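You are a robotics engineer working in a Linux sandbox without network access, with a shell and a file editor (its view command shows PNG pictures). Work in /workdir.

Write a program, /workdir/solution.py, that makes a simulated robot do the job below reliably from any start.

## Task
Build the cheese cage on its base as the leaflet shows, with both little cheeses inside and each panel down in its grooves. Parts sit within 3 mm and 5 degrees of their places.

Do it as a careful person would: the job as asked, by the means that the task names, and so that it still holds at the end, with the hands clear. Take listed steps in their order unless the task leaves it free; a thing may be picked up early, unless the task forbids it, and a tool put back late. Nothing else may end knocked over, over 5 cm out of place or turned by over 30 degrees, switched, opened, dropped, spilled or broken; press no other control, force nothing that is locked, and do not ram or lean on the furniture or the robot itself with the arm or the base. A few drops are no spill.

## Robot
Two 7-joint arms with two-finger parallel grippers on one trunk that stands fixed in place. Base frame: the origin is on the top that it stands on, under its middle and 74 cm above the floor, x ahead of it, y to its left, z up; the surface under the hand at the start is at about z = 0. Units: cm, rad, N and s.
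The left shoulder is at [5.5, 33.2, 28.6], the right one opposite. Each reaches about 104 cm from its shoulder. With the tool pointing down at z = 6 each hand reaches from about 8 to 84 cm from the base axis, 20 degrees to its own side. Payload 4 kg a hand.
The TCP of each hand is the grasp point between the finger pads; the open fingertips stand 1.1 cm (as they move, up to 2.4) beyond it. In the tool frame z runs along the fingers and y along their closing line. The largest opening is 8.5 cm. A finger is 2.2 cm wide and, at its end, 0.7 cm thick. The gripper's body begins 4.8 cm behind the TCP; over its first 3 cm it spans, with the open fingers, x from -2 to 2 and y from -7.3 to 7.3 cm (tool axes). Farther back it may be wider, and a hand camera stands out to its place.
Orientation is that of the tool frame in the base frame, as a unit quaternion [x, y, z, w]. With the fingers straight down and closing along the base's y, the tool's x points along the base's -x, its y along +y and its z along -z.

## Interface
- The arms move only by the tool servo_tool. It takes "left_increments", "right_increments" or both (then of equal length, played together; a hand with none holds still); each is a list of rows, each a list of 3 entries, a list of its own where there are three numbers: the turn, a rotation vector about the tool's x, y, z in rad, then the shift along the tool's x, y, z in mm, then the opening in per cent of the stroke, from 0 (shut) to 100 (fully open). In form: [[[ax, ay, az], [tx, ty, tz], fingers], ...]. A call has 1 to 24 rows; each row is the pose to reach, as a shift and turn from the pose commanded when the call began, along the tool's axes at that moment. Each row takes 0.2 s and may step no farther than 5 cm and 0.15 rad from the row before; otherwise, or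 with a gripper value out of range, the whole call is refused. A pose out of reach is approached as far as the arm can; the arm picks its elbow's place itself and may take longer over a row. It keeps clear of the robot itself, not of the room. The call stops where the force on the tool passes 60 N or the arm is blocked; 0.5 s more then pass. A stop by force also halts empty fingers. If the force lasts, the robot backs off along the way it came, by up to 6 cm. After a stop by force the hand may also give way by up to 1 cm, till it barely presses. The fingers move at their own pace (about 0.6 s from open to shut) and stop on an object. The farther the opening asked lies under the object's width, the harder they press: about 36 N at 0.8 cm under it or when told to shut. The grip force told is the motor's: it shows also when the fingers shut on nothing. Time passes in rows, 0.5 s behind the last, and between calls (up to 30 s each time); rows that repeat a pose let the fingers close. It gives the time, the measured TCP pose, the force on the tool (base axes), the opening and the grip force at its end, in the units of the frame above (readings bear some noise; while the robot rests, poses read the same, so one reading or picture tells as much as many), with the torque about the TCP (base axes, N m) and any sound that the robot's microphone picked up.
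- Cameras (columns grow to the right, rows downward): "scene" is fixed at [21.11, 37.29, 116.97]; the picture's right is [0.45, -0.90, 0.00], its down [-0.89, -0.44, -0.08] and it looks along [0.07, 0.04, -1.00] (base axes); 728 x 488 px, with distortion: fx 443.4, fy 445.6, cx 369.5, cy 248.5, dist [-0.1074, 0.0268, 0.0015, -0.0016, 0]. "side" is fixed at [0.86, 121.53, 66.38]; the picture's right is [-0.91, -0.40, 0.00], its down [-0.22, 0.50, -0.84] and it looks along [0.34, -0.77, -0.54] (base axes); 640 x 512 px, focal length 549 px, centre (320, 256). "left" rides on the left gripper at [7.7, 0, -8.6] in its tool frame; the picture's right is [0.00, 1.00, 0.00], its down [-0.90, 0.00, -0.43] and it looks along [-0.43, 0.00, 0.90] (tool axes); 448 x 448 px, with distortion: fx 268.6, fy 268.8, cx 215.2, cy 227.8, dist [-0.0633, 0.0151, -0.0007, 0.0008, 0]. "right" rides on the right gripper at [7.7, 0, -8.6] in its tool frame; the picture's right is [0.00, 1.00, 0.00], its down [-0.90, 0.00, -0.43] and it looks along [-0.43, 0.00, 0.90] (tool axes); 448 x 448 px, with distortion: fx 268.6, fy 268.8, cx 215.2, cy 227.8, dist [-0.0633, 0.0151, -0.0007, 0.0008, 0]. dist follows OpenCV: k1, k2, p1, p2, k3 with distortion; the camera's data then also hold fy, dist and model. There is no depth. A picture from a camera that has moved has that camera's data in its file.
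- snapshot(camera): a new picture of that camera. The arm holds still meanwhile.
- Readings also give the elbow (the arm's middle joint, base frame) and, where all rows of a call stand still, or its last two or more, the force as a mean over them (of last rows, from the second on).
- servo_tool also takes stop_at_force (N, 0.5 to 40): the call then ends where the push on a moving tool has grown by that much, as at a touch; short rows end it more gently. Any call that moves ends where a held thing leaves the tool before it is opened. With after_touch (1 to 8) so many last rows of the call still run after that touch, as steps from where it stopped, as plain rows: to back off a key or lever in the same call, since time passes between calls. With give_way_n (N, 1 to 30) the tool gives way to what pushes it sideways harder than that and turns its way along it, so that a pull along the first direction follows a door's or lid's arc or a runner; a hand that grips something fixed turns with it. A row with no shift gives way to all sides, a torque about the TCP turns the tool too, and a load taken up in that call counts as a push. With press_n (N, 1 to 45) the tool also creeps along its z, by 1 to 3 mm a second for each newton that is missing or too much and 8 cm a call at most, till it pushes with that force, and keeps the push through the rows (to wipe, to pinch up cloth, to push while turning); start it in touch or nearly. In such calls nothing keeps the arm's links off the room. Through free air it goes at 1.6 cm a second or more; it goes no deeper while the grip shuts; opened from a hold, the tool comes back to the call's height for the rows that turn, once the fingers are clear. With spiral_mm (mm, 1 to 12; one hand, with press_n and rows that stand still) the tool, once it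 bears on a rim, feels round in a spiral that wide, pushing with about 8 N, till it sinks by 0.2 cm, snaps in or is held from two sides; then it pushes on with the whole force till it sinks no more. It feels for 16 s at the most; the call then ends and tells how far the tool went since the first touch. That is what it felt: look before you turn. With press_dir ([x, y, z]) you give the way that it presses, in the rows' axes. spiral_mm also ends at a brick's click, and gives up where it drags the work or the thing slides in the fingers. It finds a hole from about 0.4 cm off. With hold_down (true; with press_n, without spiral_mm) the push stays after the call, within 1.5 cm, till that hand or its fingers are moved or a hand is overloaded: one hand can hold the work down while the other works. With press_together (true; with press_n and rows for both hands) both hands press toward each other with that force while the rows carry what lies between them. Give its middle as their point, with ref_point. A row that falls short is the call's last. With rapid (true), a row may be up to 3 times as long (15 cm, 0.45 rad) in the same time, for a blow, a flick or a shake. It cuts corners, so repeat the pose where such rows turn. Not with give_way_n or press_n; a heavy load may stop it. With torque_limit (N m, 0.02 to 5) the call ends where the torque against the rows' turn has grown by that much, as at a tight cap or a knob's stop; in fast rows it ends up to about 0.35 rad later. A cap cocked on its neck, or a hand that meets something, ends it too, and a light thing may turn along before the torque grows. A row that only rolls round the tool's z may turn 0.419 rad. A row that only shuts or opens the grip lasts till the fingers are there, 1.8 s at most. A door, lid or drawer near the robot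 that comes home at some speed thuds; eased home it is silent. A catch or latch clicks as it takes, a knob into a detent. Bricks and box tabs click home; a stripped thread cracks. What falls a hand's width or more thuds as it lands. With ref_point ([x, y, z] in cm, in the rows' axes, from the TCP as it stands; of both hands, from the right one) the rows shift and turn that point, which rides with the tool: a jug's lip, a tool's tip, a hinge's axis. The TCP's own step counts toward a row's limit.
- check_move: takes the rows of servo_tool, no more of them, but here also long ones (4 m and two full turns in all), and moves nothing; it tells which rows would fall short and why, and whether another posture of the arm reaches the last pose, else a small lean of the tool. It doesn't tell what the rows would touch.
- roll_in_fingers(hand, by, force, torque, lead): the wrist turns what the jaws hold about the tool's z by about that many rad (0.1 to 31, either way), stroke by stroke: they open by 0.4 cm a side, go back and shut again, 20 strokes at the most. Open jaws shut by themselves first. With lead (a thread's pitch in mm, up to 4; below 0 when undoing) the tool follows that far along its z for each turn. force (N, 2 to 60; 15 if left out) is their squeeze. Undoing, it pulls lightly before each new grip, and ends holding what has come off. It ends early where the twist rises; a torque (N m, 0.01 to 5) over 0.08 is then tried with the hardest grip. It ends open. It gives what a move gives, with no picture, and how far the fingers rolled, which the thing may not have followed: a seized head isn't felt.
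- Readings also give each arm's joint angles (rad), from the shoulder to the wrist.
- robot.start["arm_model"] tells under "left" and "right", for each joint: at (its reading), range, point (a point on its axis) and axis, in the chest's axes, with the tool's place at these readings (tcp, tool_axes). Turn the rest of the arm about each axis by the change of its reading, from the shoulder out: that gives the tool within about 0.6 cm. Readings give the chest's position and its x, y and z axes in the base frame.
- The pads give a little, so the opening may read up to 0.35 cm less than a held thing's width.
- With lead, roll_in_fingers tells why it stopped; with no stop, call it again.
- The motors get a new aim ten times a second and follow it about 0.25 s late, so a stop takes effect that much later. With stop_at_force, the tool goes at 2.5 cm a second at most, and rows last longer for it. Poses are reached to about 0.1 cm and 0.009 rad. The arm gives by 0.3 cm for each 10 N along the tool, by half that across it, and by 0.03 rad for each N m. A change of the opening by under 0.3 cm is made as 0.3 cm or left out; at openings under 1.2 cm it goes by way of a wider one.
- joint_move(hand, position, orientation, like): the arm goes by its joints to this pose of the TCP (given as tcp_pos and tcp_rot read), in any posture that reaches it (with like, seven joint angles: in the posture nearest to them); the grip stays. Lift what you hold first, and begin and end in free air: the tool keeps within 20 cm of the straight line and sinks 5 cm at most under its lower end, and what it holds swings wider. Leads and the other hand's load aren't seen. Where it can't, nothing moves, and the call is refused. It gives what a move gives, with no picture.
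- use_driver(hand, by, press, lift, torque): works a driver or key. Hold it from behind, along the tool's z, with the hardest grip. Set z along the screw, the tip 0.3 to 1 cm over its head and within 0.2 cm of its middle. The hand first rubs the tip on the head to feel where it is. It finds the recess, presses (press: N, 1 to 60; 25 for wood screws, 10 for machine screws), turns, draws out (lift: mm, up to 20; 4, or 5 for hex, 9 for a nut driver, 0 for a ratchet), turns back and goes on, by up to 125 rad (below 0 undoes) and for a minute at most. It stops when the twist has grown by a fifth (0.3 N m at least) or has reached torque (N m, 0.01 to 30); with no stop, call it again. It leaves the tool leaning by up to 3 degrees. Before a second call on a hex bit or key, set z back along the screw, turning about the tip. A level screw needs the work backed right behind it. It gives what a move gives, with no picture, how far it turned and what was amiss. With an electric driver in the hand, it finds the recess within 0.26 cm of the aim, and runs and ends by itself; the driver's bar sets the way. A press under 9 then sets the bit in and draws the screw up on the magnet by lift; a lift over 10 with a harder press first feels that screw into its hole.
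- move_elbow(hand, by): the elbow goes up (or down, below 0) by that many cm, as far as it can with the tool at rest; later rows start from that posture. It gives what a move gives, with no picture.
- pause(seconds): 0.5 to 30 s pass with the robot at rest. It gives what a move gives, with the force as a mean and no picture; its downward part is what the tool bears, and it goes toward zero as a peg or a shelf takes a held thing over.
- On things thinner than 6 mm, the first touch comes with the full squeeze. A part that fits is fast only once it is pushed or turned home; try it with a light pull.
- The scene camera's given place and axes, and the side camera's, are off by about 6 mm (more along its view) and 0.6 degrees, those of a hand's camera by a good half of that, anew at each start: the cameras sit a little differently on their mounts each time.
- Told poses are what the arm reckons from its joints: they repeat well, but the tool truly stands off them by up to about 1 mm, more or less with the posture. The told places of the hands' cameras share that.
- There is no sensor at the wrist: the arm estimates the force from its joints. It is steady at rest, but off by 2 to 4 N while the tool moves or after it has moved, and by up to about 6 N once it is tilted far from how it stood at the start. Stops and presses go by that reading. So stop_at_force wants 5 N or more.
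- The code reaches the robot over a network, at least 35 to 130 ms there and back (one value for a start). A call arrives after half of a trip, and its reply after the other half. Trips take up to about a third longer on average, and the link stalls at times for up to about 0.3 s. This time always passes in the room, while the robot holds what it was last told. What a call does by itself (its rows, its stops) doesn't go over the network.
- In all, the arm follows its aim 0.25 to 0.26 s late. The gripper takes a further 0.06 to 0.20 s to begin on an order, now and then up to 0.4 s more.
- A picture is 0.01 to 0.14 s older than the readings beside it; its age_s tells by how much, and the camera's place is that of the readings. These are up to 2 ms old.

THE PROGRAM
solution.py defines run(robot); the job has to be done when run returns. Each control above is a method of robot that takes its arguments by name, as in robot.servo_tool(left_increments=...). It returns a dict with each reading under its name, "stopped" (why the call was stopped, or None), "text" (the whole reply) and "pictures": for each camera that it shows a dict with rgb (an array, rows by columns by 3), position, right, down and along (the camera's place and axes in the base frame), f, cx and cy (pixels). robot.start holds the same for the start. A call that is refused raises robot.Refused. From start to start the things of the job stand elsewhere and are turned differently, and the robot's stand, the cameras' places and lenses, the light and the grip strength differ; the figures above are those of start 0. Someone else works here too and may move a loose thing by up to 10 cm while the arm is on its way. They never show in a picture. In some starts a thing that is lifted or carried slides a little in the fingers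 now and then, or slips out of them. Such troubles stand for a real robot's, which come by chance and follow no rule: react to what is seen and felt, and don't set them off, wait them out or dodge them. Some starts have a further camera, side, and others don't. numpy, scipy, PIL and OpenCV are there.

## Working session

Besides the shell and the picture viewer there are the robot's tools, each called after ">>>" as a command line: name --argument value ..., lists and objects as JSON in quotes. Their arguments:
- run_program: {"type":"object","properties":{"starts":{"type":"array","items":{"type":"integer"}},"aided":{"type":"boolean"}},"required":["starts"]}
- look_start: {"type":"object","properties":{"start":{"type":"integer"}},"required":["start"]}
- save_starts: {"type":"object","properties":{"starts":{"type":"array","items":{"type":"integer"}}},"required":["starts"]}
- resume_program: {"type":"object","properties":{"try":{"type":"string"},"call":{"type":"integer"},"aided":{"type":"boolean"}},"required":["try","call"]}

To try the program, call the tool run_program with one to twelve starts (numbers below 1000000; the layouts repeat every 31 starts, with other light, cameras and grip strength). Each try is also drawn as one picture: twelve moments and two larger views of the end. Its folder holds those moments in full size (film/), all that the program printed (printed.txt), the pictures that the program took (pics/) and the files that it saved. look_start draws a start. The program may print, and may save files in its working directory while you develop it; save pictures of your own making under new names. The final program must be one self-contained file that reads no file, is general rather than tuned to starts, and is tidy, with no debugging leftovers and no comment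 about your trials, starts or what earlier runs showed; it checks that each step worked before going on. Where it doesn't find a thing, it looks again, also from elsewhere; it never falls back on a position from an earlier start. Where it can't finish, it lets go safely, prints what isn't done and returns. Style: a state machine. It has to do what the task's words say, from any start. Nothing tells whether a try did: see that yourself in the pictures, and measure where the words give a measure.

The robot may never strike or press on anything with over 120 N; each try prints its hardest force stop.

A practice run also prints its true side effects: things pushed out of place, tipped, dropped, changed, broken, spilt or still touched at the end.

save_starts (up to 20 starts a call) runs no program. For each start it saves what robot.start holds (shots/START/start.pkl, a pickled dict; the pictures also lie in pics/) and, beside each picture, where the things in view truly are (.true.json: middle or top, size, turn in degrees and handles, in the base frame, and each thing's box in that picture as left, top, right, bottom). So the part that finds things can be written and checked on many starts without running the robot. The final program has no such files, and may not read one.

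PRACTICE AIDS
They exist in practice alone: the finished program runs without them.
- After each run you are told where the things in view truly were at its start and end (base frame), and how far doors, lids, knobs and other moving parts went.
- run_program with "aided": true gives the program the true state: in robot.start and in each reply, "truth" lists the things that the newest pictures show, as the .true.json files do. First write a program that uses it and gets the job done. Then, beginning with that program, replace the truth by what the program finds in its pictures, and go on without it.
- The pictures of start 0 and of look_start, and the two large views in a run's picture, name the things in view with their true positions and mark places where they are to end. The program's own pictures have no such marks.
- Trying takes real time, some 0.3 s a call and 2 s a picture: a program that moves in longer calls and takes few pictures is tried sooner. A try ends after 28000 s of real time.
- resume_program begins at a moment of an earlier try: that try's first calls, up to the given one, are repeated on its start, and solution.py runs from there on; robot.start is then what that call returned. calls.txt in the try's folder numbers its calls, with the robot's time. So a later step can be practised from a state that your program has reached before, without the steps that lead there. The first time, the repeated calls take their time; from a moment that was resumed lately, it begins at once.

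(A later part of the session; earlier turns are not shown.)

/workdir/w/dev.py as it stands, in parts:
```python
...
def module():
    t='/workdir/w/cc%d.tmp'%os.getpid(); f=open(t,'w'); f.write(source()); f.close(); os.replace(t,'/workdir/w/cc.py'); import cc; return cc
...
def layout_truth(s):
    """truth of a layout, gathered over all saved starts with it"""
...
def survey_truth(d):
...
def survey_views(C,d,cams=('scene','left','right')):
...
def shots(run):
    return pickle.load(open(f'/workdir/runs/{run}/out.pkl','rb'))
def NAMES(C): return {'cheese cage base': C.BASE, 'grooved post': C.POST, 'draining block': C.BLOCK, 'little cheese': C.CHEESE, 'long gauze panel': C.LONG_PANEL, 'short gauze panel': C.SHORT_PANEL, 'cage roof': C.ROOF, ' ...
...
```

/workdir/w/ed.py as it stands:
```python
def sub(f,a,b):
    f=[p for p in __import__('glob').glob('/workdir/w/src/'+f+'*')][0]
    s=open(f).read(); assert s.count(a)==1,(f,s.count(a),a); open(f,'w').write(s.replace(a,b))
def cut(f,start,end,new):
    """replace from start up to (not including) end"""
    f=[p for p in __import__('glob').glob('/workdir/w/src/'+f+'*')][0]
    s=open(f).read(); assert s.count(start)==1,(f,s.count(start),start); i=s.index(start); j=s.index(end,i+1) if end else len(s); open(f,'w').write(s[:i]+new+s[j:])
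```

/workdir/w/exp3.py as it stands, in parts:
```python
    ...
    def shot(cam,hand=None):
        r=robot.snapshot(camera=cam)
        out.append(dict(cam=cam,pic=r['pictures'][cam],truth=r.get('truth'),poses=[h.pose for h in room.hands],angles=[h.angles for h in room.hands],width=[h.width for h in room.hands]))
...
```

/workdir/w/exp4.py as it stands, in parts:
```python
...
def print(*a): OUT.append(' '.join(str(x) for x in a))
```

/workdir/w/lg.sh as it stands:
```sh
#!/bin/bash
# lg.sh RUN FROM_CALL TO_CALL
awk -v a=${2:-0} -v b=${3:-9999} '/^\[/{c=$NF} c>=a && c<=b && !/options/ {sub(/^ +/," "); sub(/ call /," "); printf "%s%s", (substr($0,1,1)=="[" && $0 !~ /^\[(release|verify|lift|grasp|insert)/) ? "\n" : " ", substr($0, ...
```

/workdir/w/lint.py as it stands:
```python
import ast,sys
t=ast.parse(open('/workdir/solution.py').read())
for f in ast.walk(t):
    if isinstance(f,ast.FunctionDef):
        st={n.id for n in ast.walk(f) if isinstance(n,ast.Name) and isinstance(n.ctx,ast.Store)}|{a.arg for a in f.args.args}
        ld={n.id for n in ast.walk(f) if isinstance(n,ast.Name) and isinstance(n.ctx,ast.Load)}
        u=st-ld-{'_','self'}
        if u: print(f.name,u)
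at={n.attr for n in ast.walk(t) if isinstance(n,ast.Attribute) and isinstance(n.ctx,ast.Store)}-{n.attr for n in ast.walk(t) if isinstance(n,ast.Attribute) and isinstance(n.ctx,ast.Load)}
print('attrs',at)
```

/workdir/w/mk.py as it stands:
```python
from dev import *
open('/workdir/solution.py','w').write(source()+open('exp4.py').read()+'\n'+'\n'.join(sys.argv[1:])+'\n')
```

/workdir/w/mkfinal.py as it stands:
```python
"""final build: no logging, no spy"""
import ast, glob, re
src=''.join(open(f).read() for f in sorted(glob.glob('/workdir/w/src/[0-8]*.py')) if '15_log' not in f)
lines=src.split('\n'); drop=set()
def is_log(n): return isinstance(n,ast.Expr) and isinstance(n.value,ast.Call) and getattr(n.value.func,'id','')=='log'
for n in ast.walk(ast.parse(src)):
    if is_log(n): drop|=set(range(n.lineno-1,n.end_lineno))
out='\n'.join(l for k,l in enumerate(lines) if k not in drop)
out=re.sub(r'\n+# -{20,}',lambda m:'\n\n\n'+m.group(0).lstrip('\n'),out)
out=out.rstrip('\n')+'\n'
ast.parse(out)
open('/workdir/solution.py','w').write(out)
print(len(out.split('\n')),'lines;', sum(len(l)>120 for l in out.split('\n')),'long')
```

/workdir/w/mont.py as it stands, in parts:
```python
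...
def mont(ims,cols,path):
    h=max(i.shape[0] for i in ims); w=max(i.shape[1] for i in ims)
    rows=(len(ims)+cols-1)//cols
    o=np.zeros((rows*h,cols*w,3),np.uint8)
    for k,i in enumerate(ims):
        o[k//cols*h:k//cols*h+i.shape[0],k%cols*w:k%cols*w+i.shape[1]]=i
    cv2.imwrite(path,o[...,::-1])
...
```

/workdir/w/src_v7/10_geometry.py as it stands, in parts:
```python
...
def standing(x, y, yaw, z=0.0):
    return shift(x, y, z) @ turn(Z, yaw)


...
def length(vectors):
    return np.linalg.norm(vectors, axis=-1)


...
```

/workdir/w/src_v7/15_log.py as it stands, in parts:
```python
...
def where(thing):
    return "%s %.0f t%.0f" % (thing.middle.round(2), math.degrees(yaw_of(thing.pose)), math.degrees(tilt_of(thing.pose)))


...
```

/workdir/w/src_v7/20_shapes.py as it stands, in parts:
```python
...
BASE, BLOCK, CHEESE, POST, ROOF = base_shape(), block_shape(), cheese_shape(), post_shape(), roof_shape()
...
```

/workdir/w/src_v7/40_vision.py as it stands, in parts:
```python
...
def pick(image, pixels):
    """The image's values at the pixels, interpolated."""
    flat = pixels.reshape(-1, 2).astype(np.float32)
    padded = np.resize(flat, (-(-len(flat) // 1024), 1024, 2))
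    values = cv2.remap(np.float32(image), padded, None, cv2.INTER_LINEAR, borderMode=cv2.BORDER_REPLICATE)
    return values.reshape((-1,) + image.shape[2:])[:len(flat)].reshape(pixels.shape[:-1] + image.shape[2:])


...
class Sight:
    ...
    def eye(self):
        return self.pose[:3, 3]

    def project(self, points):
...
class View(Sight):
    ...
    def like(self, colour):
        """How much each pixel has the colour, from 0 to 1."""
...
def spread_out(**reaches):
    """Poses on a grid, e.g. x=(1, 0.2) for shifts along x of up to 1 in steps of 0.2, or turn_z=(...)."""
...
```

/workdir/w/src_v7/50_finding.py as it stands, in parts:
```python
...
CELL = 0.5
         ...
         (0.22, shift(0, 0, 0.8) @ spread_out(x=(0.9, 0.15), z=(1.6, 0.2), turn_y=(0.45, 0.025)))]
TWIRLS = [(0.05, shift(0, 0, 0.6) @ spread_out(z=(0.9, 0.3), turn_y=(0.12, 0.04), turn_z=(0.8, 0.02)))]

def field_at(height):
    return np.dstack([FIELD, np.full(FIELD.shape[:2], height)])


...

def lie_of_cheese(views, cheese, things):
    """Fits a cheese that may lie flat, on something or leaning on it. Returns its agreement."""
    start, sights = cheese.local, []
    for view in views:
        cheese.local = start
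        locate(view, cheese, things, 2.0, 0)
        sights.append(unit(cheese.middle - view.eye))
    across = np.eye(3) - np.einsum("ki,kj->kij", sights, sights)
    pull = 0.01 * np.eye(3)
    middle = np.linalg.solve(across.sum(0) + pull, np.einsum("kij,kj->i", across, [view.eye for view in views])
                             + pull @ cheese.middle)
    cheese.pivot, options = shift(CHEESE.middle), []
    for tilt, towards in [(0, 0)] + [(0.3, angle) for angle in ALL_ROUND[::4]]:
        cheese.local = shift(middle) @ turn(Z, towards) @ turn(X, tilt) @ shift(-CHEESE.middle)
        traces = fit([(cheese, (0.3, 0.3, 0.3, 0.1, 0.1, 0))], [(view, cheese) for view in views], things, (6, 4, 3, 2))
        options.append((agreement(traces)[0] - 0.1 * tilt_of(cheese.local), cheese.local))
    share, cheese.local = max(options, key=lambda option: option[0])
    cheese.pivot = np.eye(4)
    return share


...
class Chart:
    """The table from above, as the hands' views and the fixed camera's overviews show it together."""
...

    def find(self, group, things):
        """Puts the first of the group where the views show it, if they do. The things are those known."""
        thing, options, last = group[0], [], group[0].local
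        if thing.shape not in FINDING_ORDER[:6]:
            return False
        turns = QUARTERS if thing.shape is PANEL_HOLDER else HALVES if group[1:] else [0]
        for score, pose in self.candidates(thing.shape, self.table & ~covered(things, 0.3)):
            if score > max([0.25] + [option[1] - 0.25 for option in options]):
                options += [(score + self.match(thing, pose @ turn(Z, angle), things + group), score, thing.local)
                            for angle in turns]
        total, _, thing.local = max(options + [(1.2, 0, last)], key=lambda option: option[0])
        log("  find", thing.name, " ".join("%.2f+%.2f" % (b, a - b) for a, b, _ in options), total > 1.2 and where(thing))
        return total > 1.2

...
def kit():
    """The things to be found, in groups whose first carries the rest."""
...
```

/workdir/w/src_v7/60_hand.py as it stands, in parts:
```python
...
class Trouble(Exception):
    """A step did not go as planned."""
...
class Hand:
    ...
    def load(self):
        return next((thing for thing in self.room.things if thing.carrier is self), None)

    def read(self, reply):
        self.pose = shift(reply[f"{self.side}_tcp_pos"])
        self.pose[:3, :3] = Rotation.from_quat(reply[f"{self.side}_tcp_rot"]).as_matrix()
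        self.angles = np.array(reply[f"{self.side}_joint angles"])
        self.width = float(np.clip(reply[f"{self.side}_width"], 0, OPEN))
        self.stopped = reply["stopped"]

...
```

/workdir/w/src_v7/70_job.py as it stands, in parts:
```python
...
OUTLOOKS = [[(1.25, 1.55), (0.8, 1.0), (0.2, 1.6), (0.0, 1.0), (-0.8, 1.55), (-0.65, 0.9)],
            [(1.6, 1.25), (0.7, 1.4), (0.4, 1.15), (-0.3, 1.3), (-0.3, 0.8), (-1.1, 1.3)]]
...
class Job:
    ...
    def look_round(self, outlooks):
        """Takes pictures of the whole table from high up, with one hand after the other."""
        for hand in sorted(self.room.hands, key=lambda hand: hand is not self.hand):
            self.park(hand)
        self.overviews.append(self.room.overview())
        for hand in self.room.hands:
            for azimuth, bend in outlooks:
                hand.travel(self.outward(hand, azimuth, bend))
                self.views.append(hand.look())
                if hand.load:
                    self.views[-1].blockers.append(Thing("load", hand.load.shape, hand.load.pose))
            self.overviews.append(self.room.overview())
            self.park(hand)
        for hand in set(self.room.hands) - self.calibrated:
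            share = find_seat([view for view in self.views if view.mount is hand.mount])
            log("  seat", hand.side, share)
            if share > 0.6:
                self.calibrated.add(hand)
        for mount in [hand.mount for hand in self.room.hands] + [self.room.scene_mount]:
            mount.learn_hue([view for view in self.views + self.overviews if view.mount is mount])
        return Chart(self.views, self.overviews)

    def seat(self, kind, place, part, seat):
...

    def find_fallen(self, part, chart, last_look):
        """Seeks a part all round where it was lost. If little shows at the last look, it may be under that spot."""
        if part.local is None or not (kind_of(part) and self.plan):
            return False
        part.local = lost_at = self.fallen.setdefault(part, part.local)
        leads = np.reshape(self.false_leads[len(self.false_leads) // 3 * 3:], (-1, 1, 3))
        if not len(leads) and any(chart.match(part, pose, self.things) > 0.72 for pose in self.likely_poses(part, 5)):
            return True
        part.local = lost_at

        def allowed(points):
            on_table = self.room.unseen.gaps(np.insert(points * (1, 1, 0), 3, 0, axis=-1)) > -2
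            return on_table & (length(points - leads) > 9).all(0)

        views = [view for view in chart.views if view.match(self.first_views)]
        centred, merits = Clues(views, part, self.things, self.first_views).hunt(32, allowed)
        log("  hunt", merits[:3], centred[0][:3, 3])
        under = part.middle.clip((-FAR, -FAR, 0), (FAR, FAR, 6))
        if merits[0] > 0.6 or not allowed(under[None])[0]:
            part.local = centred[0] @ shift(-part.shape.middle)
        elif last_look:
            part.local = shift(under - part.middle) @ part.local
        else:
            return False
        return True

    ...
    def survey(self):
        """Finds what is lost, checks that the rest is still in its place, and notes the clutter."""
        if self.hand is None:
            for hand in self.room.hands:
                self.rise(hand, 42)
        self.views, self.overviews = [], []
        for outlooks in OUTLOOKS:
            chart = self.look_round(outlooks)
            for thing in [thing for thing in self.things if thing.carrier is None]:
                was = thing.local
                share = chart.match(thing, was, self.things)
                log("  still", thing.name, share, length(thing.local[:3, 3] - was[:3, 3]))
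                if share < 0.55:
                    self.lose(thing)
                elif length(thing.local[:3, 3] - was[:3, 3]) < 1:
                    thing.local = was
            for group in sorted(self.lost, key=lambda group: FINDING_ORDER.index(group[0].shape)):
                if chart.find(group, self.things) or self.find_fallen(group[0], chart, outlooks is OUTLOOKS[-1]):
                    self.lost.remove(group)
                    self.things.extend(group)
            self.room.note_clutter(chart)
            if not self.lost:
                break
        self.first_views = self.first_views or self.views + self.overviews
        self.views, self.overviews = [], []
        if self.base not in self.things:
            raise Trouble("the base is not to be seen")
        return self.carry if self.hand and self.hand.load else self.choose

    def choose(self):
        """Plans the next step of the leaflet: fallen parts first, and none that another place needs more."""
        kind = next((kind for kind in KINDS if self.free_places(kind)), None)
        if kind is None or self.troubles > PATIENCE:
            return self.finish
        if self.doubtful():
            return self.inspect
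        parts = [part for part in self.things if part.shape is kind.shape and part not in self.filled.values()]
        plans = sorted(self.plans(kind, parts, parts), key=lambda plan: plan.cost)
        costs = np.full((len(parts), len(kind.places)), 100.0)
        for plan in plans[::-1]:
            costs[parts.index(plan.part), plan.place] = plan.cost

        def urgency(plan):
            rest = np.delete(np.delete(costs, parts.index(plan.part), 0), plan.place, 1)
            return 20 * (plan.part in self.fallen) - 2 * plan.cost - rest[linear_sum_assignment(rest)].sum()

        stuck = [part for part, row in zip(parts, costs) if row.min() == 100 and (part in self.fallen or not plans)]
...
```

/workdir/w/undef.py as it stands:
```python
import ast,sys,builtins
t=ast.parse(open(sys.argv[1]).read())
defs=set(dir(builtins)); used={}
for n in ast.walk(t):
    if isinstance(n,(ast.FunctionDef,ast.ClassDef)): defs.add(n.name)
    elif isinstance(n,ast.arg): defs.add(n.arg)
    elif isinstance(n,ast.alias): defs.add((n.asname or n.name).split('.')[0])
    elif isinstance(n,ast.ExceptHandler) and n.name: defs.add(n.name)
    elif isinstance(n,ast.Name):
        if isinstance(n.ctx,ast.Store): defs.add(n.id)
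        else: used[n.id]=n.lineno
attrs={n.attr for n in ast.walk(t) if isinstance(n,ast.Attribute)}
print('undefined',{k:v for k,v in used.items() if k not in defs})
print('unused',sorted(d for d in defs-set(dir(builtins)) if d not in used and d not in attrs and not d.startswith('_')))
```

```bash
cd /workdir/w; sed -n 1,175p src/40_vision.py; cat > u1.py <<'E'
from dev import *
C=module()
d=shots('053_start337'); S=[s for s in d['shots'] if s['n']<=68]
d['shots']=S
V,m=survey_views(C,d)
c=np.array([11.9,-9.0,1.1]); ims=[]
for v in V:
    p=v.project(c[None])[0]
    if 0<p[0]<v.size[0] and 0<p[1]<v.size[1]:
        a=cv2.resize(cv2.getRectSubPix(v.lens['rgb'],(70,70),tuple(map(float,p))),(140,140),interpolation=cv2.INTER_CUBIC)
        def g(x): return cv2.resize(cv2.getRectSubPix(np.uint8(255*np.clip(np.float32(x),0,1)),(70,70),tuple(map(float,p))),(140,140))
        b=np.dstack([g(v.like(C.CHEESE.colour)),g(v.like('table')),255-g(v.clear)])
        cv2.putText(a,v.cam[0]+str(v.shot['n']),(3,14),0,.5,(255,0,0),1)
        ims.append(np.vstack([a,b]))
print(len(ims)); mont(ims,9,'a.png')
E
python3 u1.py
```

```text
# ----------------------------------------------------------------------------- pictures

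# Colours as log(red / green) and log(blue / green), less those of the table top, with their spreads.
COLOURS = {"table": ((0.0, 0.0), (0.07, 0.08)), "wood": ((0.38, -0.4), (0.15, 0.2)),
           "blue": ((-0.15, 0.35), (0.17, 0.19)), "green": ((-0.19, -0.3), (0.15, 0.16)),
           "cream": ((0.16, -0.29), (0.09, 0.1))}
FAR = 256
DIRECTIONS = 18


def direction_of(normals):
    """Which of the DIRECTIONS the edges with those normals have in a picture."""
    return np.round(np.arctan2(normals[..., 1], normals[..., 0]) * DIRECTIONS / math.pi).astype(int) % DIRECTIONS


def pick(image, pixels):
    """The image's values at the pixels, interpolated."""
    flat = pixels.reshape(-1, 2).astype(np.float32)
    padded = np.resize(flat, (-(-len(flat) // 1024), 1024, 2))
    values = cv2.remap(np.float32(image), padded, None, cv2.INTER_LINEAR, borderMode=cv2.BORDER_REPLICATE)
    return values.reshape((-1,) + image.shape[2:])[:len(flat)].reshape(pixels.shape[:-1] + image.shape[2:])


def told_pose(picture):
    pose = shift(picture["position"])
    pose[:3, :3] = Rotation.from_matrix(np.c_[picture["right"], picture["down"], picture["along"]]).as_matrix()
    return pose


class Sight:
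    """A camera on its mount, whose carrier (the tool, or the base frame) has some pose."""

    def __init__(self, lens, carried, mount, blockers=()):
        self.lens, self.carried, self.mount, self.blockers = lens, carried, mount, list(blockers)
        self.size = np.array(lens["rgb"].shape[1::-1])

    @property
    def pose(self):
        return self.carried @ self.mount.local

    @property
    def eye(self):
        return self.pose[:3, 3]

    def project(self, points):
        seen = move(inverse(self.pose), points)
        depth = np.maximum(seen[..., 2], 0.1)
        x, y = np.clip(seen[..., 0] / depth, -2, 2), np.clip(seen[..., 1] / depth, -2, 2)
        k1, k2, p1, p2, k3 = self.lens.get("dist", np.zeros(5))
        rr = x * x + y * y
        swell = 1 + rr * (k1 + rr * (k2 + rr * k3))
        u = x * swell + 2 * p1 * x * y + p2 * (rr + 2 * x * x)
        v = y * swell + 2 * p2 * x * y + p1 * (rr + 2 * y * y)
        return np.stack([self.lens["f"] * u + self.lens["cx"] - 0.5,
                         self.lens.get("fy", self.lens["f"]) * v + self.lens["cy"] - 0.5], -1)

    def shows(self, points, others=(), border=3):
        """Which of the points lie in the picture, hidden by neither the hand nor the others."""
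        pixels = self.project(points)
        shown = ((pixels > border) & (pixels < self.size - 1 - border)).all(-1)
        for thing, grow in [(thing, 0.15) for thing in self.blockers] + [(thing, -0.02) for thing in others]:
            shown[shown] = thing.hit(self.eye, points[shown], grow) > 0.9995
        return shown


class View(Sight):
    """A picture, and the camera that took it. Its maps are kept in half precision, to save memory."""

    def __init__(self, picture, carried, mount, blockers=()):
        super().__init__(picture, carried, mount, blockers)
        image = cv2.GaussianBlur(np.float32(picture["rgb"]), (0, 0), 0.5)
        soft = cv2.GaussianBlur(image, (0, 0), 0.8) + 4
        self.image, self.hue = np.float16(image), np.float16(np.log(soft[..., [0, 2]] / soft[..., [1]]))
        self.lit = soft.mean(-1) > 70
        self.clipped = np.float16(np.clip((image[..., 0] - 244) / 10, 0, 1))
        self.likeness = {}

    def like(self, colour):
        """How much each pixel has the colour, from 0 to 1."""
        if colour not in self.likeness:
            middle, spread = COLOURS[colour]
            expected = (self.mount.table_hue + middle) * (1 - self.clipped[..., None] * (0.85, 0.3))
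            off = (((self.hue - expected) / spread) ** 2).sum(-1)
            self.likeness[colour] = np.float16(1 / (1 + off ** 2))
        return self.likeness[colour]

    def depths(self, things, grow=0.0):
        """For each pixel, how far off the nearest of the things would show; FAR where none does."""
        u, v = np.meshgrid(*(np.arange(0, size, 3) + 1.5 for size in self.size))
        focal = self.lens["f"], self.lens.get("fy", self.lens["f"])
        bent = np.dstack([u - self.lens["cx"], v - self.lens["cy"]]).reshape(-1, 1, 2) / focal
        rays = cv2.undistortPoints(bent, np.eye(3), np.array(self.lens.get("dist", np.zeros(5)), float))
        points = move(self.pose, FAR * unit(np.c_[rays[:, 0], np.ones(len(rays))]))
        hits = [np.min([np.ones(len(row))] + [thing.hit(self.eye, row, grow) for thing in things], axis=0)
                for row in np.array_split(points, 16)]
        depths = FAR * np.float32(np.concatenate(hits)).reshape(u.shape)
        return depths.repeat(3, 0).repeat(3, 1)[:self.size[1], :self.size[0]]

    def shades(self):
        """The picture, smoothed, on a scale where equal steps are equal ratios of light."""
        return np.log(cv2.GaussianBlur(np.float32(self.lens["rgb"]), (0, 0), 0.8) + 10)

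    def edge_directions(self):
        """For each pixel on an edge, the edge's direction; -1 for the others."""
        dx, dy = (cv2.Sobel(self.shades(), -1, *order) for order in ((1, 0), (0, 1)))
        on_edge = cv2.Canny(np.int16(1000 * dx), np.int16(1000 * dy), 150, 320, L2gradient=True) > 0
        angle = 0.5 * np.arctan2(2 * (dx * dy).sum(-1), (dx * dx - dy * dy).sum(-1))
        return np.where(on_edge & self.clear, direction_of(np.dstack([np.cos(angle), np.sin(angle)])), -1)

    def match(self, views):
        """The first of the views that was taken from the same place, or None."""
        return next((view for view in views if np.allclose(view.pose, self.pose, atol=0.04 + 0.5 * np.eye(4)[3])), None)

    def change_since(self, earlier):
        """How surely each pixel differs from what a view from the same place showed, from 0 to 1."""
        pixels = np.dstack(np.meshgrid(*map(np.arange, self.size)))
        middle = move(self.pose, 50 * Z)
        then, now = earlier.shades(), self.shades()
        then = pick(then, pixels + earlier.project(middle) - self.project(middle))
        step = np.maximum(now - cv2.dilate(then, None), cv2.erode(then, None) - now).max(-1)
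        return np.clip(step / 0.08 - 0.3, 0, 1)

    def clear(self):
        """The pixels that the robot and its load leave free."""
        return cv2.erode(np.uint8(self.depths(self.blockers, 0.2) == FAR), np.ones((9, 9)), borderValue=0) > 0

    def bare(self):
        """The pixels that surely show the bare table."""
        margin = 1 + 2 * int(0.012 * self.lens["f"])
        bare = (self.like("table") > 0.55) & (self.clipped < 0.5) & self.clear
        return cv2.erode(np.uint8(bare), np.ones((margin, margin))) > 0


class Mount:
    """What is learnt about one camera: its seat and the hue that the table top has in it."""

    def __init__(self, seat):
        self.local = seat
        self.table_hue = np.array([0.0, -0.07])

    def learn_hue(self, views):
        """Takes the commonest greyish hue in the views for that of the table top."""
        hues = np.vstack([np.float32(view.hue[view.lit & view.clear][::7]) for view in views])
        counts, reds, blues = np.histogram2d(*hues.T, bins=24, range=[(-0.12, 0.12), (-0.19, 0.05)])
        red, blue = np.unravel_index(cv2.GaussianBlur(counts, (0, 0), 1.5).argmax(), counts.shape)
        self.table_hue = np.array([reds[red], blues[blue]]) + 0.005


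class Trace:
    """The points of a thing's edges that a view should show, and the edges found beside them."""

    def __init__(self, view, thing, things, spacing=4.0):
        self.view, self.thing = view, thing
        pose = thing.pose
        own, tangents = thing.shape.edges_from(move(inverse(pose), view.eye))
        points = move(pose, own)
        others = [other for other in things if other is not thing] + [thing]
        index = np.flatnonzero(view.shows(points, others))
        pixels = view.project(points[index])
        run = view.project(move(pose, own[index] + 0.2 * tangents[index])) - pixels
        along = unit(run)
        keep = np.diff(np.floor(np.cumsum(np.minimum(length(run) / spacing, 1))), prepend=0) > 0
        self.crowded = np.zeros(len(index), bool)
        for i, j in cKDTree(pixels).query_pairs(3.2) if len(index) else ():
            gap = pixels[j] - pixels[i]
            if abs(along[i] @ along[j]) > 0.9 and abs(along[i, 0] * gap[1] - along[i, 1] * gap[0]) > 0.6:
                self.crowded[[i, j]] = True
        self.points, self.along, self.crowded = own[index][keep], along[keep], self.crowded[keep]
        self.slack = np.maximum(0.07 * view.lens["f"] / length(points[index][keep] - view.eye), 1.2)
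        self.across = self.along[:, ::-1] * (1, -1)
        self.targets, self.weights = pixels[keep], np.zeros(keep.sum())

18
```

View /workdir/w/a.png

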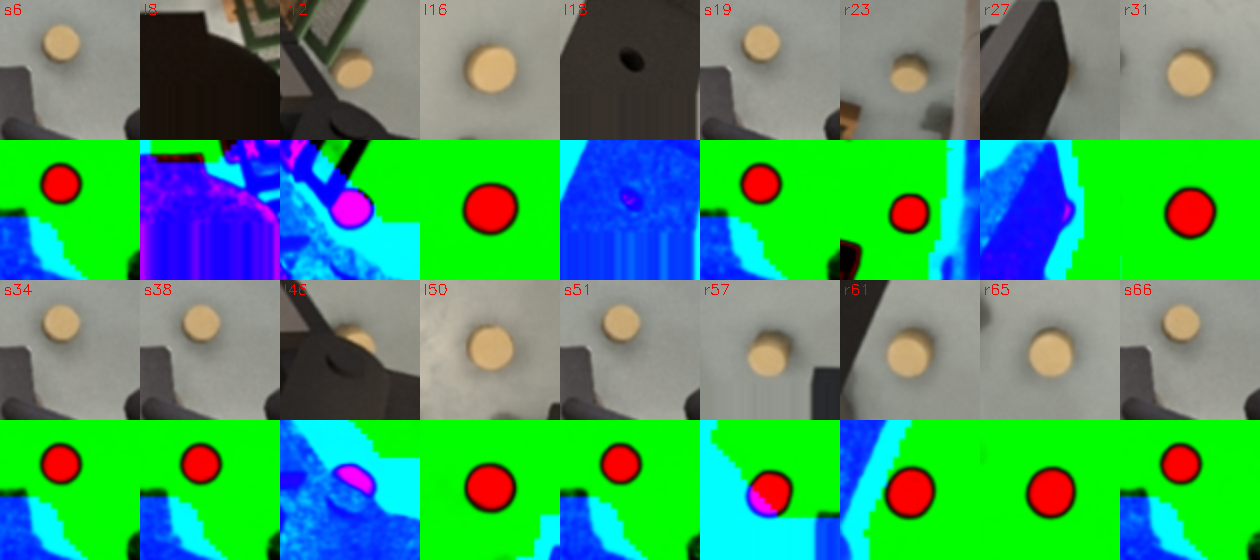

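```bash
cd /workdir/w; grep -n -A12 '^def spread_out' src/10_geometry.py; cat > p1.py <<'E'
from ed import *
sub('50_','''def lie_of_cheese(''','''def find_scene_seat(overviews, chart):
    """Corrects the fixed camera's seat until it shows no bare table where the hands' chart has something standing."""
    points, mount = field_at(1), overviews[0].mount
    watched = sum(pick(view.clear, view.project(points)) for view in chart.views) > 1.5
    stood_on = np.uint8(chart.table & watched & (chart.stood_on > 0.6))
    points = points[(stood_on > 0) & (distance_transform_edt(stood_on) * CELL < 2.5)][::2]
    clear = np.any([view.clear for view in overviews], axis=0)
    bare = np.where(clear, np.max([view.like("table") * view.clear for view in overviews], axis=0), 0.15)
    for motions in (spread_out(turn_x=(0.042, 0.006), turn_y=(0.042, 0.006)),
                    spread_out(turn_x=(0.006, 0.002), turn_y=(0.006, 0.002), turn_z=(0.024, 0.006))):
        seat, faults = mount.local, []
        for mount.local in seat @ motions:
            faults.append(pick(bare, overviews[0].project(points)).sum() if len(points) else 0)
        mount.local = seat @ motions[np.argmin(faults + 200 * length(motions[:, :3, :3].reshape(-1, 9) - np.eye(3).ravel()))]


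def lie_of_cheese(''')
E
python3 p1.py; cat > u2.py <<'E'
from dev import *
import time
C=module(); C.log=lambda *a:None
part=int(sys.argv[1]); parts=int(sys.argv[2])
runs={}
for p in sorted(glob.glob('/workdir/runs/*/out.pkl')):
    r=p.split('/')[-2]
    if int(r[:3])>=25 and os.path.exists(p[:-7]+'log.txt') and open(p[:-7]+'log.txt').read().startswith('[survey]  call 0'): runs[int(r.split('start')[1])]=r
def offs(v,T):
    out=[]
    for t in T:
        col={'little cheese':'cream','draining block':'blue'}.get(t['name'])
        if not col: continue
        c=np.array(t['centre'])+(0,0,0.3); p=v.project(c[None])[0]
        n,l,st,ce=cv2.connectedComponentsWithStats(np.uint8((v.like(col)>0.4)&v.clear))
        ok=[k for k in range(1,n) if (190<st[k,4]<400 if col=='cream' else 700<st[k,4]<1500) and np.linalg.norm(ce[k]-p)<22]
        if ok: out.append(min(np.linalg.norm(ce[k]-p) for k in ok)*np.linalg.norm(c-v.eye)/v.lens['f'])
    return np.array(out).round(1)
for i,(s,r) in enumerate(sorted(runs.items())):
    if i%parts!=part: continue
    d=shots(r); d.pop('big'); d.pop('states'); d['shots']=d['shots'][:15]
    if [x['cam'] for x in d['shots']].count('scene')!=3: continue
    V,m=survey_views(C,d); near=[v for v in V if v.cam!='scene']; over=[v for v in V if v.cam=='scene']
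    T=survey_truth(d) or layout_truth(s)
    a=offs(over[0],T); t=time.time(); C.find_scene_seat(over,C.Chart(near,[])); t=time.time()-t
    print(s,a,offs(over[0],T),flush=True)
print('%.1fs'%t)
E
nproc; for k in 0 1; do python3 u2.py $k 2 > o$k.txt 2>&1 & done; wait; cat o0.txt o1.txt | sort -n | paste - - - | column -t -s$'\t'
```

```text
2bash: column: command not found
```

```bash
cd /workdir/w; cat o0.txt o1.txt | sort -n | paste - - - - | cut -c1-200 | head -50; grep -n -A10 'def spread_out' src/*.py
```

```text
1.5s	1.6s	133 [1.2 0.6 0.5] [1.1 0.3 0.3]	135 [1.4 1.7 1.4] [0.1 0.2 0.1]
137 [2.5 2.3] [0.1 0.1]	141 [0.7 0.8 0.8] [0.3 0.2 0.2]	142 [1.] [0.1]	143 [1.  1.1] [0.3 0.5]
145 [0.7 0.8 0.8] [0.  0.2 0.3]	146 [1.2 1.4 1.3] [0.1 0.2 0.1]	148 [2.] [0.1]	149 [0.7 0.5 0.7] [0.2 0.1 0.1]
151 [0.7] [0.3]	152 [] []	153 [1.] [0.1]	154 [0.7] [0.3]
155 [2.3 1.6 1.3] [0.3 0.1 0.3]	156 [0.5 0.7 0.9] [0.2 0.1 0.1]	157 [1.2 1.1] [0.6 0.6]	158 [0.9 0.8 0.9] [0.5 0.2 0.3]
159 [0.4 0.9 0.9] [0.1 0.2 0.2]	160 [] []	201 [1.2 2. ] [0.5 0.1]	202 [0.4 0.4] [0.3 0.3]
203 [2.4 2.6] [0.4 0.3]	204 [] []	205 [] []	206 [1.8 1.5] [0.3 0.9]
207 [0.5 0.4 0.5] [0.3 0.2 0.1]	208 [] []	209 [0.6 0.3 0.3] [0.7 0.4 0.4]	210 [6.5] []
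211 [0.9 1.2 1.3] [0.2 0.2 0.2]	212 [1.4 0.8 1. ] [0.4 0.1 0.1]	213 [0.8 1.1] [0.5 0.4]	214 [1.3 1.2] [0.1 0.3]
215 [1.1] [0.2]	216 [0.4] [0.3]	217 [2.1 1.5 1.4] [0.5 0.2 0.3]	218 [0.5 0.7 0.8] [0.2 0.3 0.4]
219 [1.  0.6 0.5] [0.2 0.3 0.3]	220 [2.1 1.8 2.1] [0.1 0.2 0.2]	221 [0.6 0.8 0.8] [0.1 0.1 0.1]	222 [0.6 0.6 0.6] [0.6 0.5 0.7]
223 [] []	224 [1.2 1.1 1.3] [0.2 0.2 0.7]	225 [1.  0.9] [0.7 0.3]	226 [1.6 0.6 0.8] [1.6 0.1 0.1]
227 [1.2 0.7 0.8] [0.5 0.2 0.2]	228 [1.1] [0.3]	248 [1.4 1.3 1.3] [0.5 0.1 0.2]	250 [] []
252 [2.1 2.2 1.9] [0.3 0.3 0.6]	253 [2.  2.4] [0.2 0.4]	255 [2.6 2.5 2.5] [0.5 0.4 0.4]	258 [0.5 0.3 0.3] [0.6 0.5 0.6]
259 [1.2 1.7 1.4] [0.2 0.  0.1]	261 [0.6 0.6 0.6] [0.3 0.3 0.2]	264 [1.3 1.7 1.9] [0.3 0.5 0.6]	268 [1.5 1.2] [0.1 0.4]
270 [1.3] [0.3]	273 [1.5 1.3 2.2] [1.  0.4 0.5]	276 [0.9] [0.3]	283 [1.1 1.3] [0.3 0.5]
304 [1.2 0.6 0.4] [0.4 0.5 0.8]	309 [1.5] [0.4]	337 [3.6 3.8] [0.3 0.2]	
src/40_vision.py:250:def spread_out(**reaches):
src/40_vision.py-251-    """Poses on a grid, e.g. x=(1, 0.2) for shifts along x of up to 1 in steps of 0.2, or turn_z=(...)."""
src/40_vision.py-252-    poses = np.eye(4)[None]
src/40_vision.py-253-    for name, (reach, step) in reaches.items():
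src/40_vision.py-254-        amounts = np.linspace(-reach, reach, 1 + 2 * math.ceil(reach / step))
src/40_vision.py-255-        axis = np.eye(3)["xyz".index(name[-1])]
src/40_vision.py-256-        steps = turn(axis, amounts) if name.startswith("turn") else shift(np.outer(amounts, axis))
src/40_vision.py-257-        poses = (poses[:, None] @ steps).reshape(-1, 4, 4)
src/40_vision.py-258-    return poses
src/40_vision.py-259-
src/40_vision.py-260-
```

```bash
cd /workdir/w; cat > p2.py <<'E'
from ed import *
cut('50_','def find_scene_seat','def lie_of_cheese(','''def find_scene_seat(overviews, chart):
    """Turns the fixed camera's seat until it shows the least bare table where the hands saw things standing."""
    mount, points = overviews[0].mount, field_at(1)
    watched = sum(pick(view.clear, view.project(points)) for view in chart.views) > 1.5
    depths = CELL * distance_transform_edt(chart.table & watched & (chart.stood_on > 0.6))
    rims = points[(depths > 0) & (depths < 2.5)][::2]
    bare = np.max([view.like("table") * view.clear for view in overviews], axis=0)
    bare = np.where(np.any([view.clear for view in overviews], axis=0), bare, 0.15)
    for turns in SCENE_TURNS if len(rims) else ():
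        seats, faults = mount.local @ turns, 280 * Rotation.from_matrix(turns[:, :3, :3]).magnitude()
        for k, mount.local in enumerate(seats):
            faults[k] += pick(bare, overviews[0].project(rims)).sum()
        mount.local = seats[faults.argmin()]
    for view in overviews:
        del view.clear


''')
sub('50_','''TWIRLS = [''','''# Ways in which the fixed camera may sit askew: coarsely, then finely.
SCENE_TURNS = [spread_out(turn_x=(0.048, 0.006), turn_y=(0.048, 0.006)),
               spread_out(turn_x=(0.006, 0.002), turn_y=(0.006, 0.002), turn_z=(0.024, 0.006))]
TWIRLS = [''')
s=open('src/50_finding.py').read()
a=s.index('# Ways in which the fixed'); b=s.index('TWIRLS = ['); c=s.index('\n',b)+1
open('src/50_finding.py','w').write(s[:a]+s[b:c]+s[a:b]+s[c:])
sub('50_','''    def find(self, group, things):
        """Puts the first of the group where the views show it, if they do. The things are those known."""''','''    def find(self, group, things, least):
        """Puts the first of the group where the views show it at least that well. The things are those known."""''')
sub('50_','''options + [(1.2, 0, last)]''','''options + [(least, 0, last)]''')
sub('50_','''total > 1.2 and where(thing))
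        return total > 1.2''','''total > least and where(thing))
        return total > least''')
sub('70_','''        return Chart(self.views, self.overviews)
''','''        if not self.first_views:
            find_scene_seat(self.overviews, Chart(self.views, []))
        return Chart(self.views, self.overviews)
''')
sub('70_','''    def find_fallen(self, part, chart, last_look):''','''    def find(self, group, chart, last_look):
        """Seeks a lost thing. Of one that no survey has made out, a weak sighting will do to go and look closer."""
        least = 0.9 if last_look and self.first_views and group[0].local is None else 1.2
        return chart.find(group, self.things, least) or self.find_fallen(group[0], chart, last_look)

    def find_fallen(self, part, chart, last_look):''')
sub('70_','''                if chart.find(group, self.things) or self.find_fallen(group[0], chart, outlooks is OUTLOOKS[-1]):''','''                if self.find(group, chart, outlooks is OUTLOOKS[-1]):''')
sub('70_','''        plans = sorted(self.plans(kind, parts, parts), key=lambda plan: plan.cost)
''','''        if not parts:
            raise Trouble(f"no {kind.name} is to be seen")
        plans = sorted(self.plans(kind, parts, parts), key=lambda plan: plan.cost)
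''')
E
python3 p2.py; grep -n -A8 '^class Thing' src/10_geometry.py | head -30; cat > u3.py <<'E'
from dev import *
import time
C=module(); LOG=[]; C.log=lambda *a:LOG.append(a)
part=int(sys.argv[1]); parts=int(sys.argv[2])
runs={}
for p in sorted(glob.glob('/workdir/runs/*/out.pkl')):
    r=p.split('/')[-2]
    if int(r[:3])>=25 and os.path.exists(p[:-7]+'log.txt') and open(p[:-7]+'log.txt').read().startswith('[survey]  call 0'): runs[int(r.split('start')[1])]=r
res=[]
for i,(s,r) in enumerate(sorted(runs.items())):
    if i%parts!=part: continue
    d=shots(r); d.pop('big'); d.pop('states'); d['shots']=d['shots'][:15]
    if [x['cam'] for x in d['shots']].count('scene')!=3: continue
    V,m=survey_views(C,d); near=[v for v in V if v.cam!='scene']; over=[v for v in V if v.cam=='scene']
    T=survey_truth(d)+layout_truth(s)
    for mode in (0,1):
        if mode:
            C.find_scene_seat(over,C.Chart(near,[]))
            for v in over: v.__dict__.pop('bare',None)
        chart=C.Chart(near,over); things=[]
        for g in C.kit():
            LOG.clear(); ok=chart.find(g,things,0.9)
            tot=sorted((sum(map(float,x.split('+'))) for x in LOG[-1][2].split()),reverse=True) or [0]
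            if ok: things+=g
            name=[k for k,v in NAMES(C).items() if v is g[0].shape][0]
            err=min([np.linalg.norm((g[0].middle-t['centre'])[:2]) for t in T if t['name']==name],default=-1) if ok else -2
            res.append((s,mode,g[0].name,tot[0],err))
pickle.dump(res,open(f'res{part}.pkl','wb'))
E
(for k in 0 1; do python3 u3.py $k 2 > o$k.txt 2>&1 & done; wait); cat o0.txt o1.txt
```

```text
181:class Thing:
182-    """A shape somewhere: its pose counts from its carrier (a holder, the base or a hand)."""
183-
184-    def __init__(self, name, shape, local=None, carrier=None):
185-        self.name, self.shape, self.local, self.carrier = name, shape, local, carrier
186-        self.pivot = np.eye(4)
187-
188-    @property
189-    def pose(self):
Still running in the background as job /tmp/bash_jobs.1000/9933ef18239d (pid 11563).
```

```bash
cd /workdir/w; cat o0.txt o1.txt; python3 - <<'E'
import pickle,numpy as np
R=pickle.load(open('res0.pkl','rb'))+pickle.load(open('res1.pkl','rb'))
for n in dict.fromkeys(r[2] for r in R):
    for m in (0,1):
        t=np.array([r[3] for r in R if r[2]==n and r[1]==m]); print(n,m,len(t),'lowest',np.sort(t)[:5].round(2),'median %.2f'%np.median(t),'wrong',[(r[0],round(r[3],2),round(r[4],1)) for r in R if r[2]==n and r[1]==m and (r[4]>1.2 or r[4]==-2)])
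print([(r[0],r[2],round(r[3],2)) for r in R if r[1]==1 and r[3]<1.3])
E
```

```text
roof 0 65 lowest [1.19 1.5  1.54 1.56 1.57] median 1.69 wrong []
roof 1 65 lowest [1.55 1.61 1.61 1.62 1.62] median 1.73 wrong []
draining block 0 65 lowest [1.21 1.26 1.26 1.38 1.39] median 1.65 wrong []
draining block 1 65 lowest [1.35 1.37 1.38 1.44 1.49] median 1.69 wrong []
base 0 65 lowest [1.66 1.68 1.69 1.7  1.71] median 1.81 wrong []
base 1 65 lowest [1.69 1.72 1.74 1.75 1.75] median 1.84 wrong []
post holder 0 65 lowest [1.47 1.54 1.54 1.57 1.59] median 1.69 wrong []
post holder 1 65 lowest [1.59 1.63 1.63 1.63 1.63] median 1.71 wrong []
panel holder 0 65 lowest [1.54 1.54 1.56 1.57 1.57] median 1.66 wrong []
panel holder 1 65 lowest [1.54 1.54 1.54 1.56 1.58] median 1.64 wrong []
cheese 0 130 lowest [1.1  1.13 1.29 1.32 1.33] median 1.64 wrong [(337, 1.1, np.float64(58.7)), (309, 1.33, np.float64(2.0))]
cheese 1 130 lowest [1.13 1.35 1.38 1.42 1.42] median 1.75 wrong [(309, 1.46, np.float64(1.9))]
[(222, 'cheese', 1.13)]
```

```bash
cd /workdir/w; python3 mk.py 'PATIENCE=3' 'def find_scene_seat(*a): pass'
```

```text
(no output)
```

>>> run_program --starts '[337]' --aided true

```text
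start 337: the program ran to its end; ended at 687 s after 319 calls; force stops 0; side effects: none; picture: runs/054_start337/film.png
truly, at the start (base frame, cm): cheese cage base middle [25.7, 30.6, 1.6], turned -19.0 degrees; grooved post middle [15.1, 64.2, 6.6], turned -67.0 degrees; grooved post middle [17.5, 58.7, 6.6], turned -67.0 degrees; grooved post middle [19.8, 53.2, 6.6], turned -67.0 degrees; grooved post middle [22.1, 47.6, 6.6], turned -67.0 degrees; draining block middle [38.2, 54.0, 0.9], turned -76.0 degrees; little cheese middle [11.9, -9.0, 1.1], turned 113.0 degrees; little cheese middle [33.2, -16.7, 1.9], turned 0.0 degrees; long gauze panel middle [24.4, 2.0, 5.6], turned -4.0 degrees; long gauze panel middle [24.7, 6.4, 5.6], turned -4.0 degrees; short gauze panel middle [25.0, 10.8, 5.6], turned -4.0 degrees; short gauze panel middle [25.3, 15.2, 5.6], turned -4.0 degrees; cage roof middle [61.9, 57.9, 2.7], turned -14.0 degrees; panel holder middle [24.8, 8.6, 1.1], turned -4.0 degrees; leaflet middle [59.6, 16.0, 13.3], turned -76.0 degrees; small beech board middle [32.1, -12.9, 0.4], turned -100.0 degrees
truly, at the end (base frame, cm): cheese cage base middle [25.7, 30.6, 1.6], turned -19.0 degrees; grooved post middle [15.1, 64.2, 6.6], turned -67.0 degrees; grooved post middle [17.5, 58.7, 6.6], turned -67.0 degrees; grooved post middle [19.8, 53.2, 6.6], turned -67.0 degrees; grooved post middle [22.1, 47.6, 6.6], turned -67.0 degrees; draining block middle [25.7, 30.7, 3.5], turned 161.0 degrees; little cheese middle [11.9, -9.0, 1.1], turned 113.0 degrees; little cheese middle [28.4, 29.6, 4.9], turned 56.0 degrees; long gauze panel middle [24.4, 2.0, 5.6], turned -4.0 degrees; long gauze panel middle [24.7, 6.4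, 5.6], turned -4.0 degrees; short gauze panel middle [25.0, 10.8, 5.6], turned -4.0 degrees; short gauze panel middle [25.3, 15.2, 5.6], turned -4.0 degrees; cage roof middle [61.9, 57.9, 2.7], turned -14.0 degrees
placed 2 misses 0 cpu 120 | ?? call 38 little cheese [11.9, -9.0, 1.1] 113.0 0 err [-21.18   8.14   0.05] | choose: no cheese is to be seen | inspect: the cheese is not where it was | inspect: the cheese is not where it was | inspect: the cheese is not where it was | Not in place: cheese, post, post, post, post, long panel, long panel, short panel, short panel, roof
```

```bash
cd /workdir/w; cp final_v7.py ../solution.py; ./lg.sh 054_start337 127 400 | cut -c1-520 | head -30
```

```text
[align] cheese 127  held 4.48 [-0.04  0.04  0.01  0.  ] slid 0.00  base (0.88 514) [ 0.    0.01 -0.  ]
[engage] cheese 129 [insert] cheese 130  down [-0.01 -0.04 -0.05] [-0.5 -0.1  2.5] True 4.48 [release] cheese 131
[gauge] cheese 134  viewpoint 0.04  gauged (0.89 580)  best (0.89 61)  seated cheese (0.89 61) 0.06
[choose] cheese 136 choose: no cheese is to be seen
[recover] cheese 136
[survey] cheese 139  still roof 0.83 0.13  still base 0.91 0.13  still post holder 0.89 0.09  still panel holder 0.93 0.07  find cheese 0.45+0.28 0.40+0.61 False  still roof 0.82 0.62  still base 0.93 0.13  still post holder 0.90 0.09  still panel holder 0.92 0.28  find cheese 0.41+0.34 0.35+0.75 [ 23.01 -74.48   1.05] -0 t0
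[choose] cheese 206  plan right cheese [ 23.01 -74.48   1.05] -0 t0 cost 1.69 lean 0.30  
[gauge] cheese 207  viewpoint 0.59  gauged (0.94 413)
[choose] cheese 212  plan right cheese [ 23.01 -74.48   1.05] -0 t0 cost 1.06 lean 0.30  
[inspect] cheese 213  viewpoint 1.51  viewpoint 1.73  best (0.30 168) (0.28 169) (0.30 169) (0.29 169) (0.28 168) (0.26 168)  best (0.62 179) (0.61 179) (0.61 178) (0.61 178) (0.61 178) (0.61 177)  near hunt 0.42 0.62 inspect: the cheese is not where it was
[recover] cheese 221
[survey] cheese 225  still roof 0.83 0.19  still base 0.91 0.06  still post holder 0.90 0.10  still panel holder 0.90 0.07  find cheese 0.44+0.27 0.40+0.69 False  hunt [-0.08 -0.09 -0.09] [ -6.55 -89.34   2.12]
[choose] cheese 258
[inspect] cheese 258  viewpoint 1.27  viewpoint 1.95  viewpoint 2.09  best (0.35 146) (0.34 146) (0.34 149) (0.32 138) (0.33 146) (0.32 142)  near hunt 0.35 inspect: the cheese is not where it was
[recover] cheese 268
[survey] cheese 272  still roof 0.83 0.09  still base 0.92 0.05  still post holder 0.89 0.13  still panel holder 0.89 0.12  find cheese 0.45+0.25 0.41+0.72 False  hunt [-0.02 -0.02 -0.02] [   2.4  -111.27    2.24]
[choose] cheese 305
[inspect] cheese 305  viewpoint 1.42  viewpoint 2.08  viewpoint 3.48  best (0.63 110) (0.63 110) (0.61 110) (0.58 110) (0.61 110) (0.60 110)  near hunt 0.63 inspect: the cheese is not where it was
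[recover] cheese 313
[finish] cheese 317
[report] cheese 319 Not in place: cheese, post, post, post, post, long panel, long panel, short panel, short panel, roof.
```

```bash
cd /workdir/w; cat > p3.py <<'E'
from ed import *
sub('50_','''    def find(self, group, things, least):
        """Puts the first of the group where the views show it at least that well. The things are those known."""''','''    def find(self, group, things):
        """Puts the first of the group where the views show it, if they do. The things are those known."""''')
sub('50_','''options + [(least, 0, last)]''','''options + [(1.2, 0, last)]''')
sub('50_','''total > least and where(thing))
        return total > least''','''total > 1.2 and where(thing))
        return total > 1.2''')
cut('70_','    def find(self, group, chart, last_look):','    def find_fallen(','')
sub('70_','''                if self.find(group, chart, outlooks is OUTLOOKS[-1]):''','''                if chart.find(group, self.things) or self.find_fallen(group[0], chart, outlooks is OUTLOOKS[-1]):''')
E
python3 p3.py; python3 mkfinal.py; python3 lint.py; python3 undef.py ../solution.py; diff final_v7.py ../solution.py; cp ../solution.py final_v8.py; rm -rf src_v8; cp -r src src_v8
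```

```text
2251 lines; 0 long
edges_from {'eye'}
attrs set()
undefined {}
unused []
760a761,763
> # Ways in which the fixed camera may sit askew: coarsely, then finely.
> SCENE_TURNS = [spread_out(turn_x=(0.048, 0.006), turn_y=(0.048, 0.006)),
>                spread_out(turn_x=(0.006, 0.002), turn_y=(0.006, 0.002), turn_z=(0.024, 0.006))]
827a831,847
> def find_scene_seat(overviews, chart):
>     """Turns the fixed camera's seat until it shows the least bare table where the hands saw things standing."""
>     mount, points = overviews[0].mount, field_at(1)
>     watched = sum(pick(view.clear, view.project(points)) for view in chart.views) > 1.5
>     depths = CELL * distance_transform_edt(chart.table & watched & (chart.stood_on > 0.6))
>     rims = points[(depths > 0) & (depths < 2.5)][::2]
>     bare = np.max([view.like("table") * view.clear for view in overviews], axis=0)
>     bare = np.where(np.any([view.clear for view in overviews], axis=0), bare, 0.15)
>     for turns in SCENE_TURNS if len(rims) else ():
>         seats, faults = mount.local @ turns, 280 * Rotation.from_matrix(turns[:, :3, :3]).magnitude()
>         for k, mount.local in enumerate(seats):
>             faults[k] += pick(bare, overviews[0].project(rims)).sum()
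>         mount.local = seats[faults.argmin()]
>     for view in overviews:
>         del view.clear
> 
> 
1626a1647,1648
>         if not self.first_views:
>             find_scene_seat(self.overviews, Chart(self.views, []))
1927a1950,1951
>         if not parts:
>             raise Trouble(f"no {kind.name} is to be seen")
```

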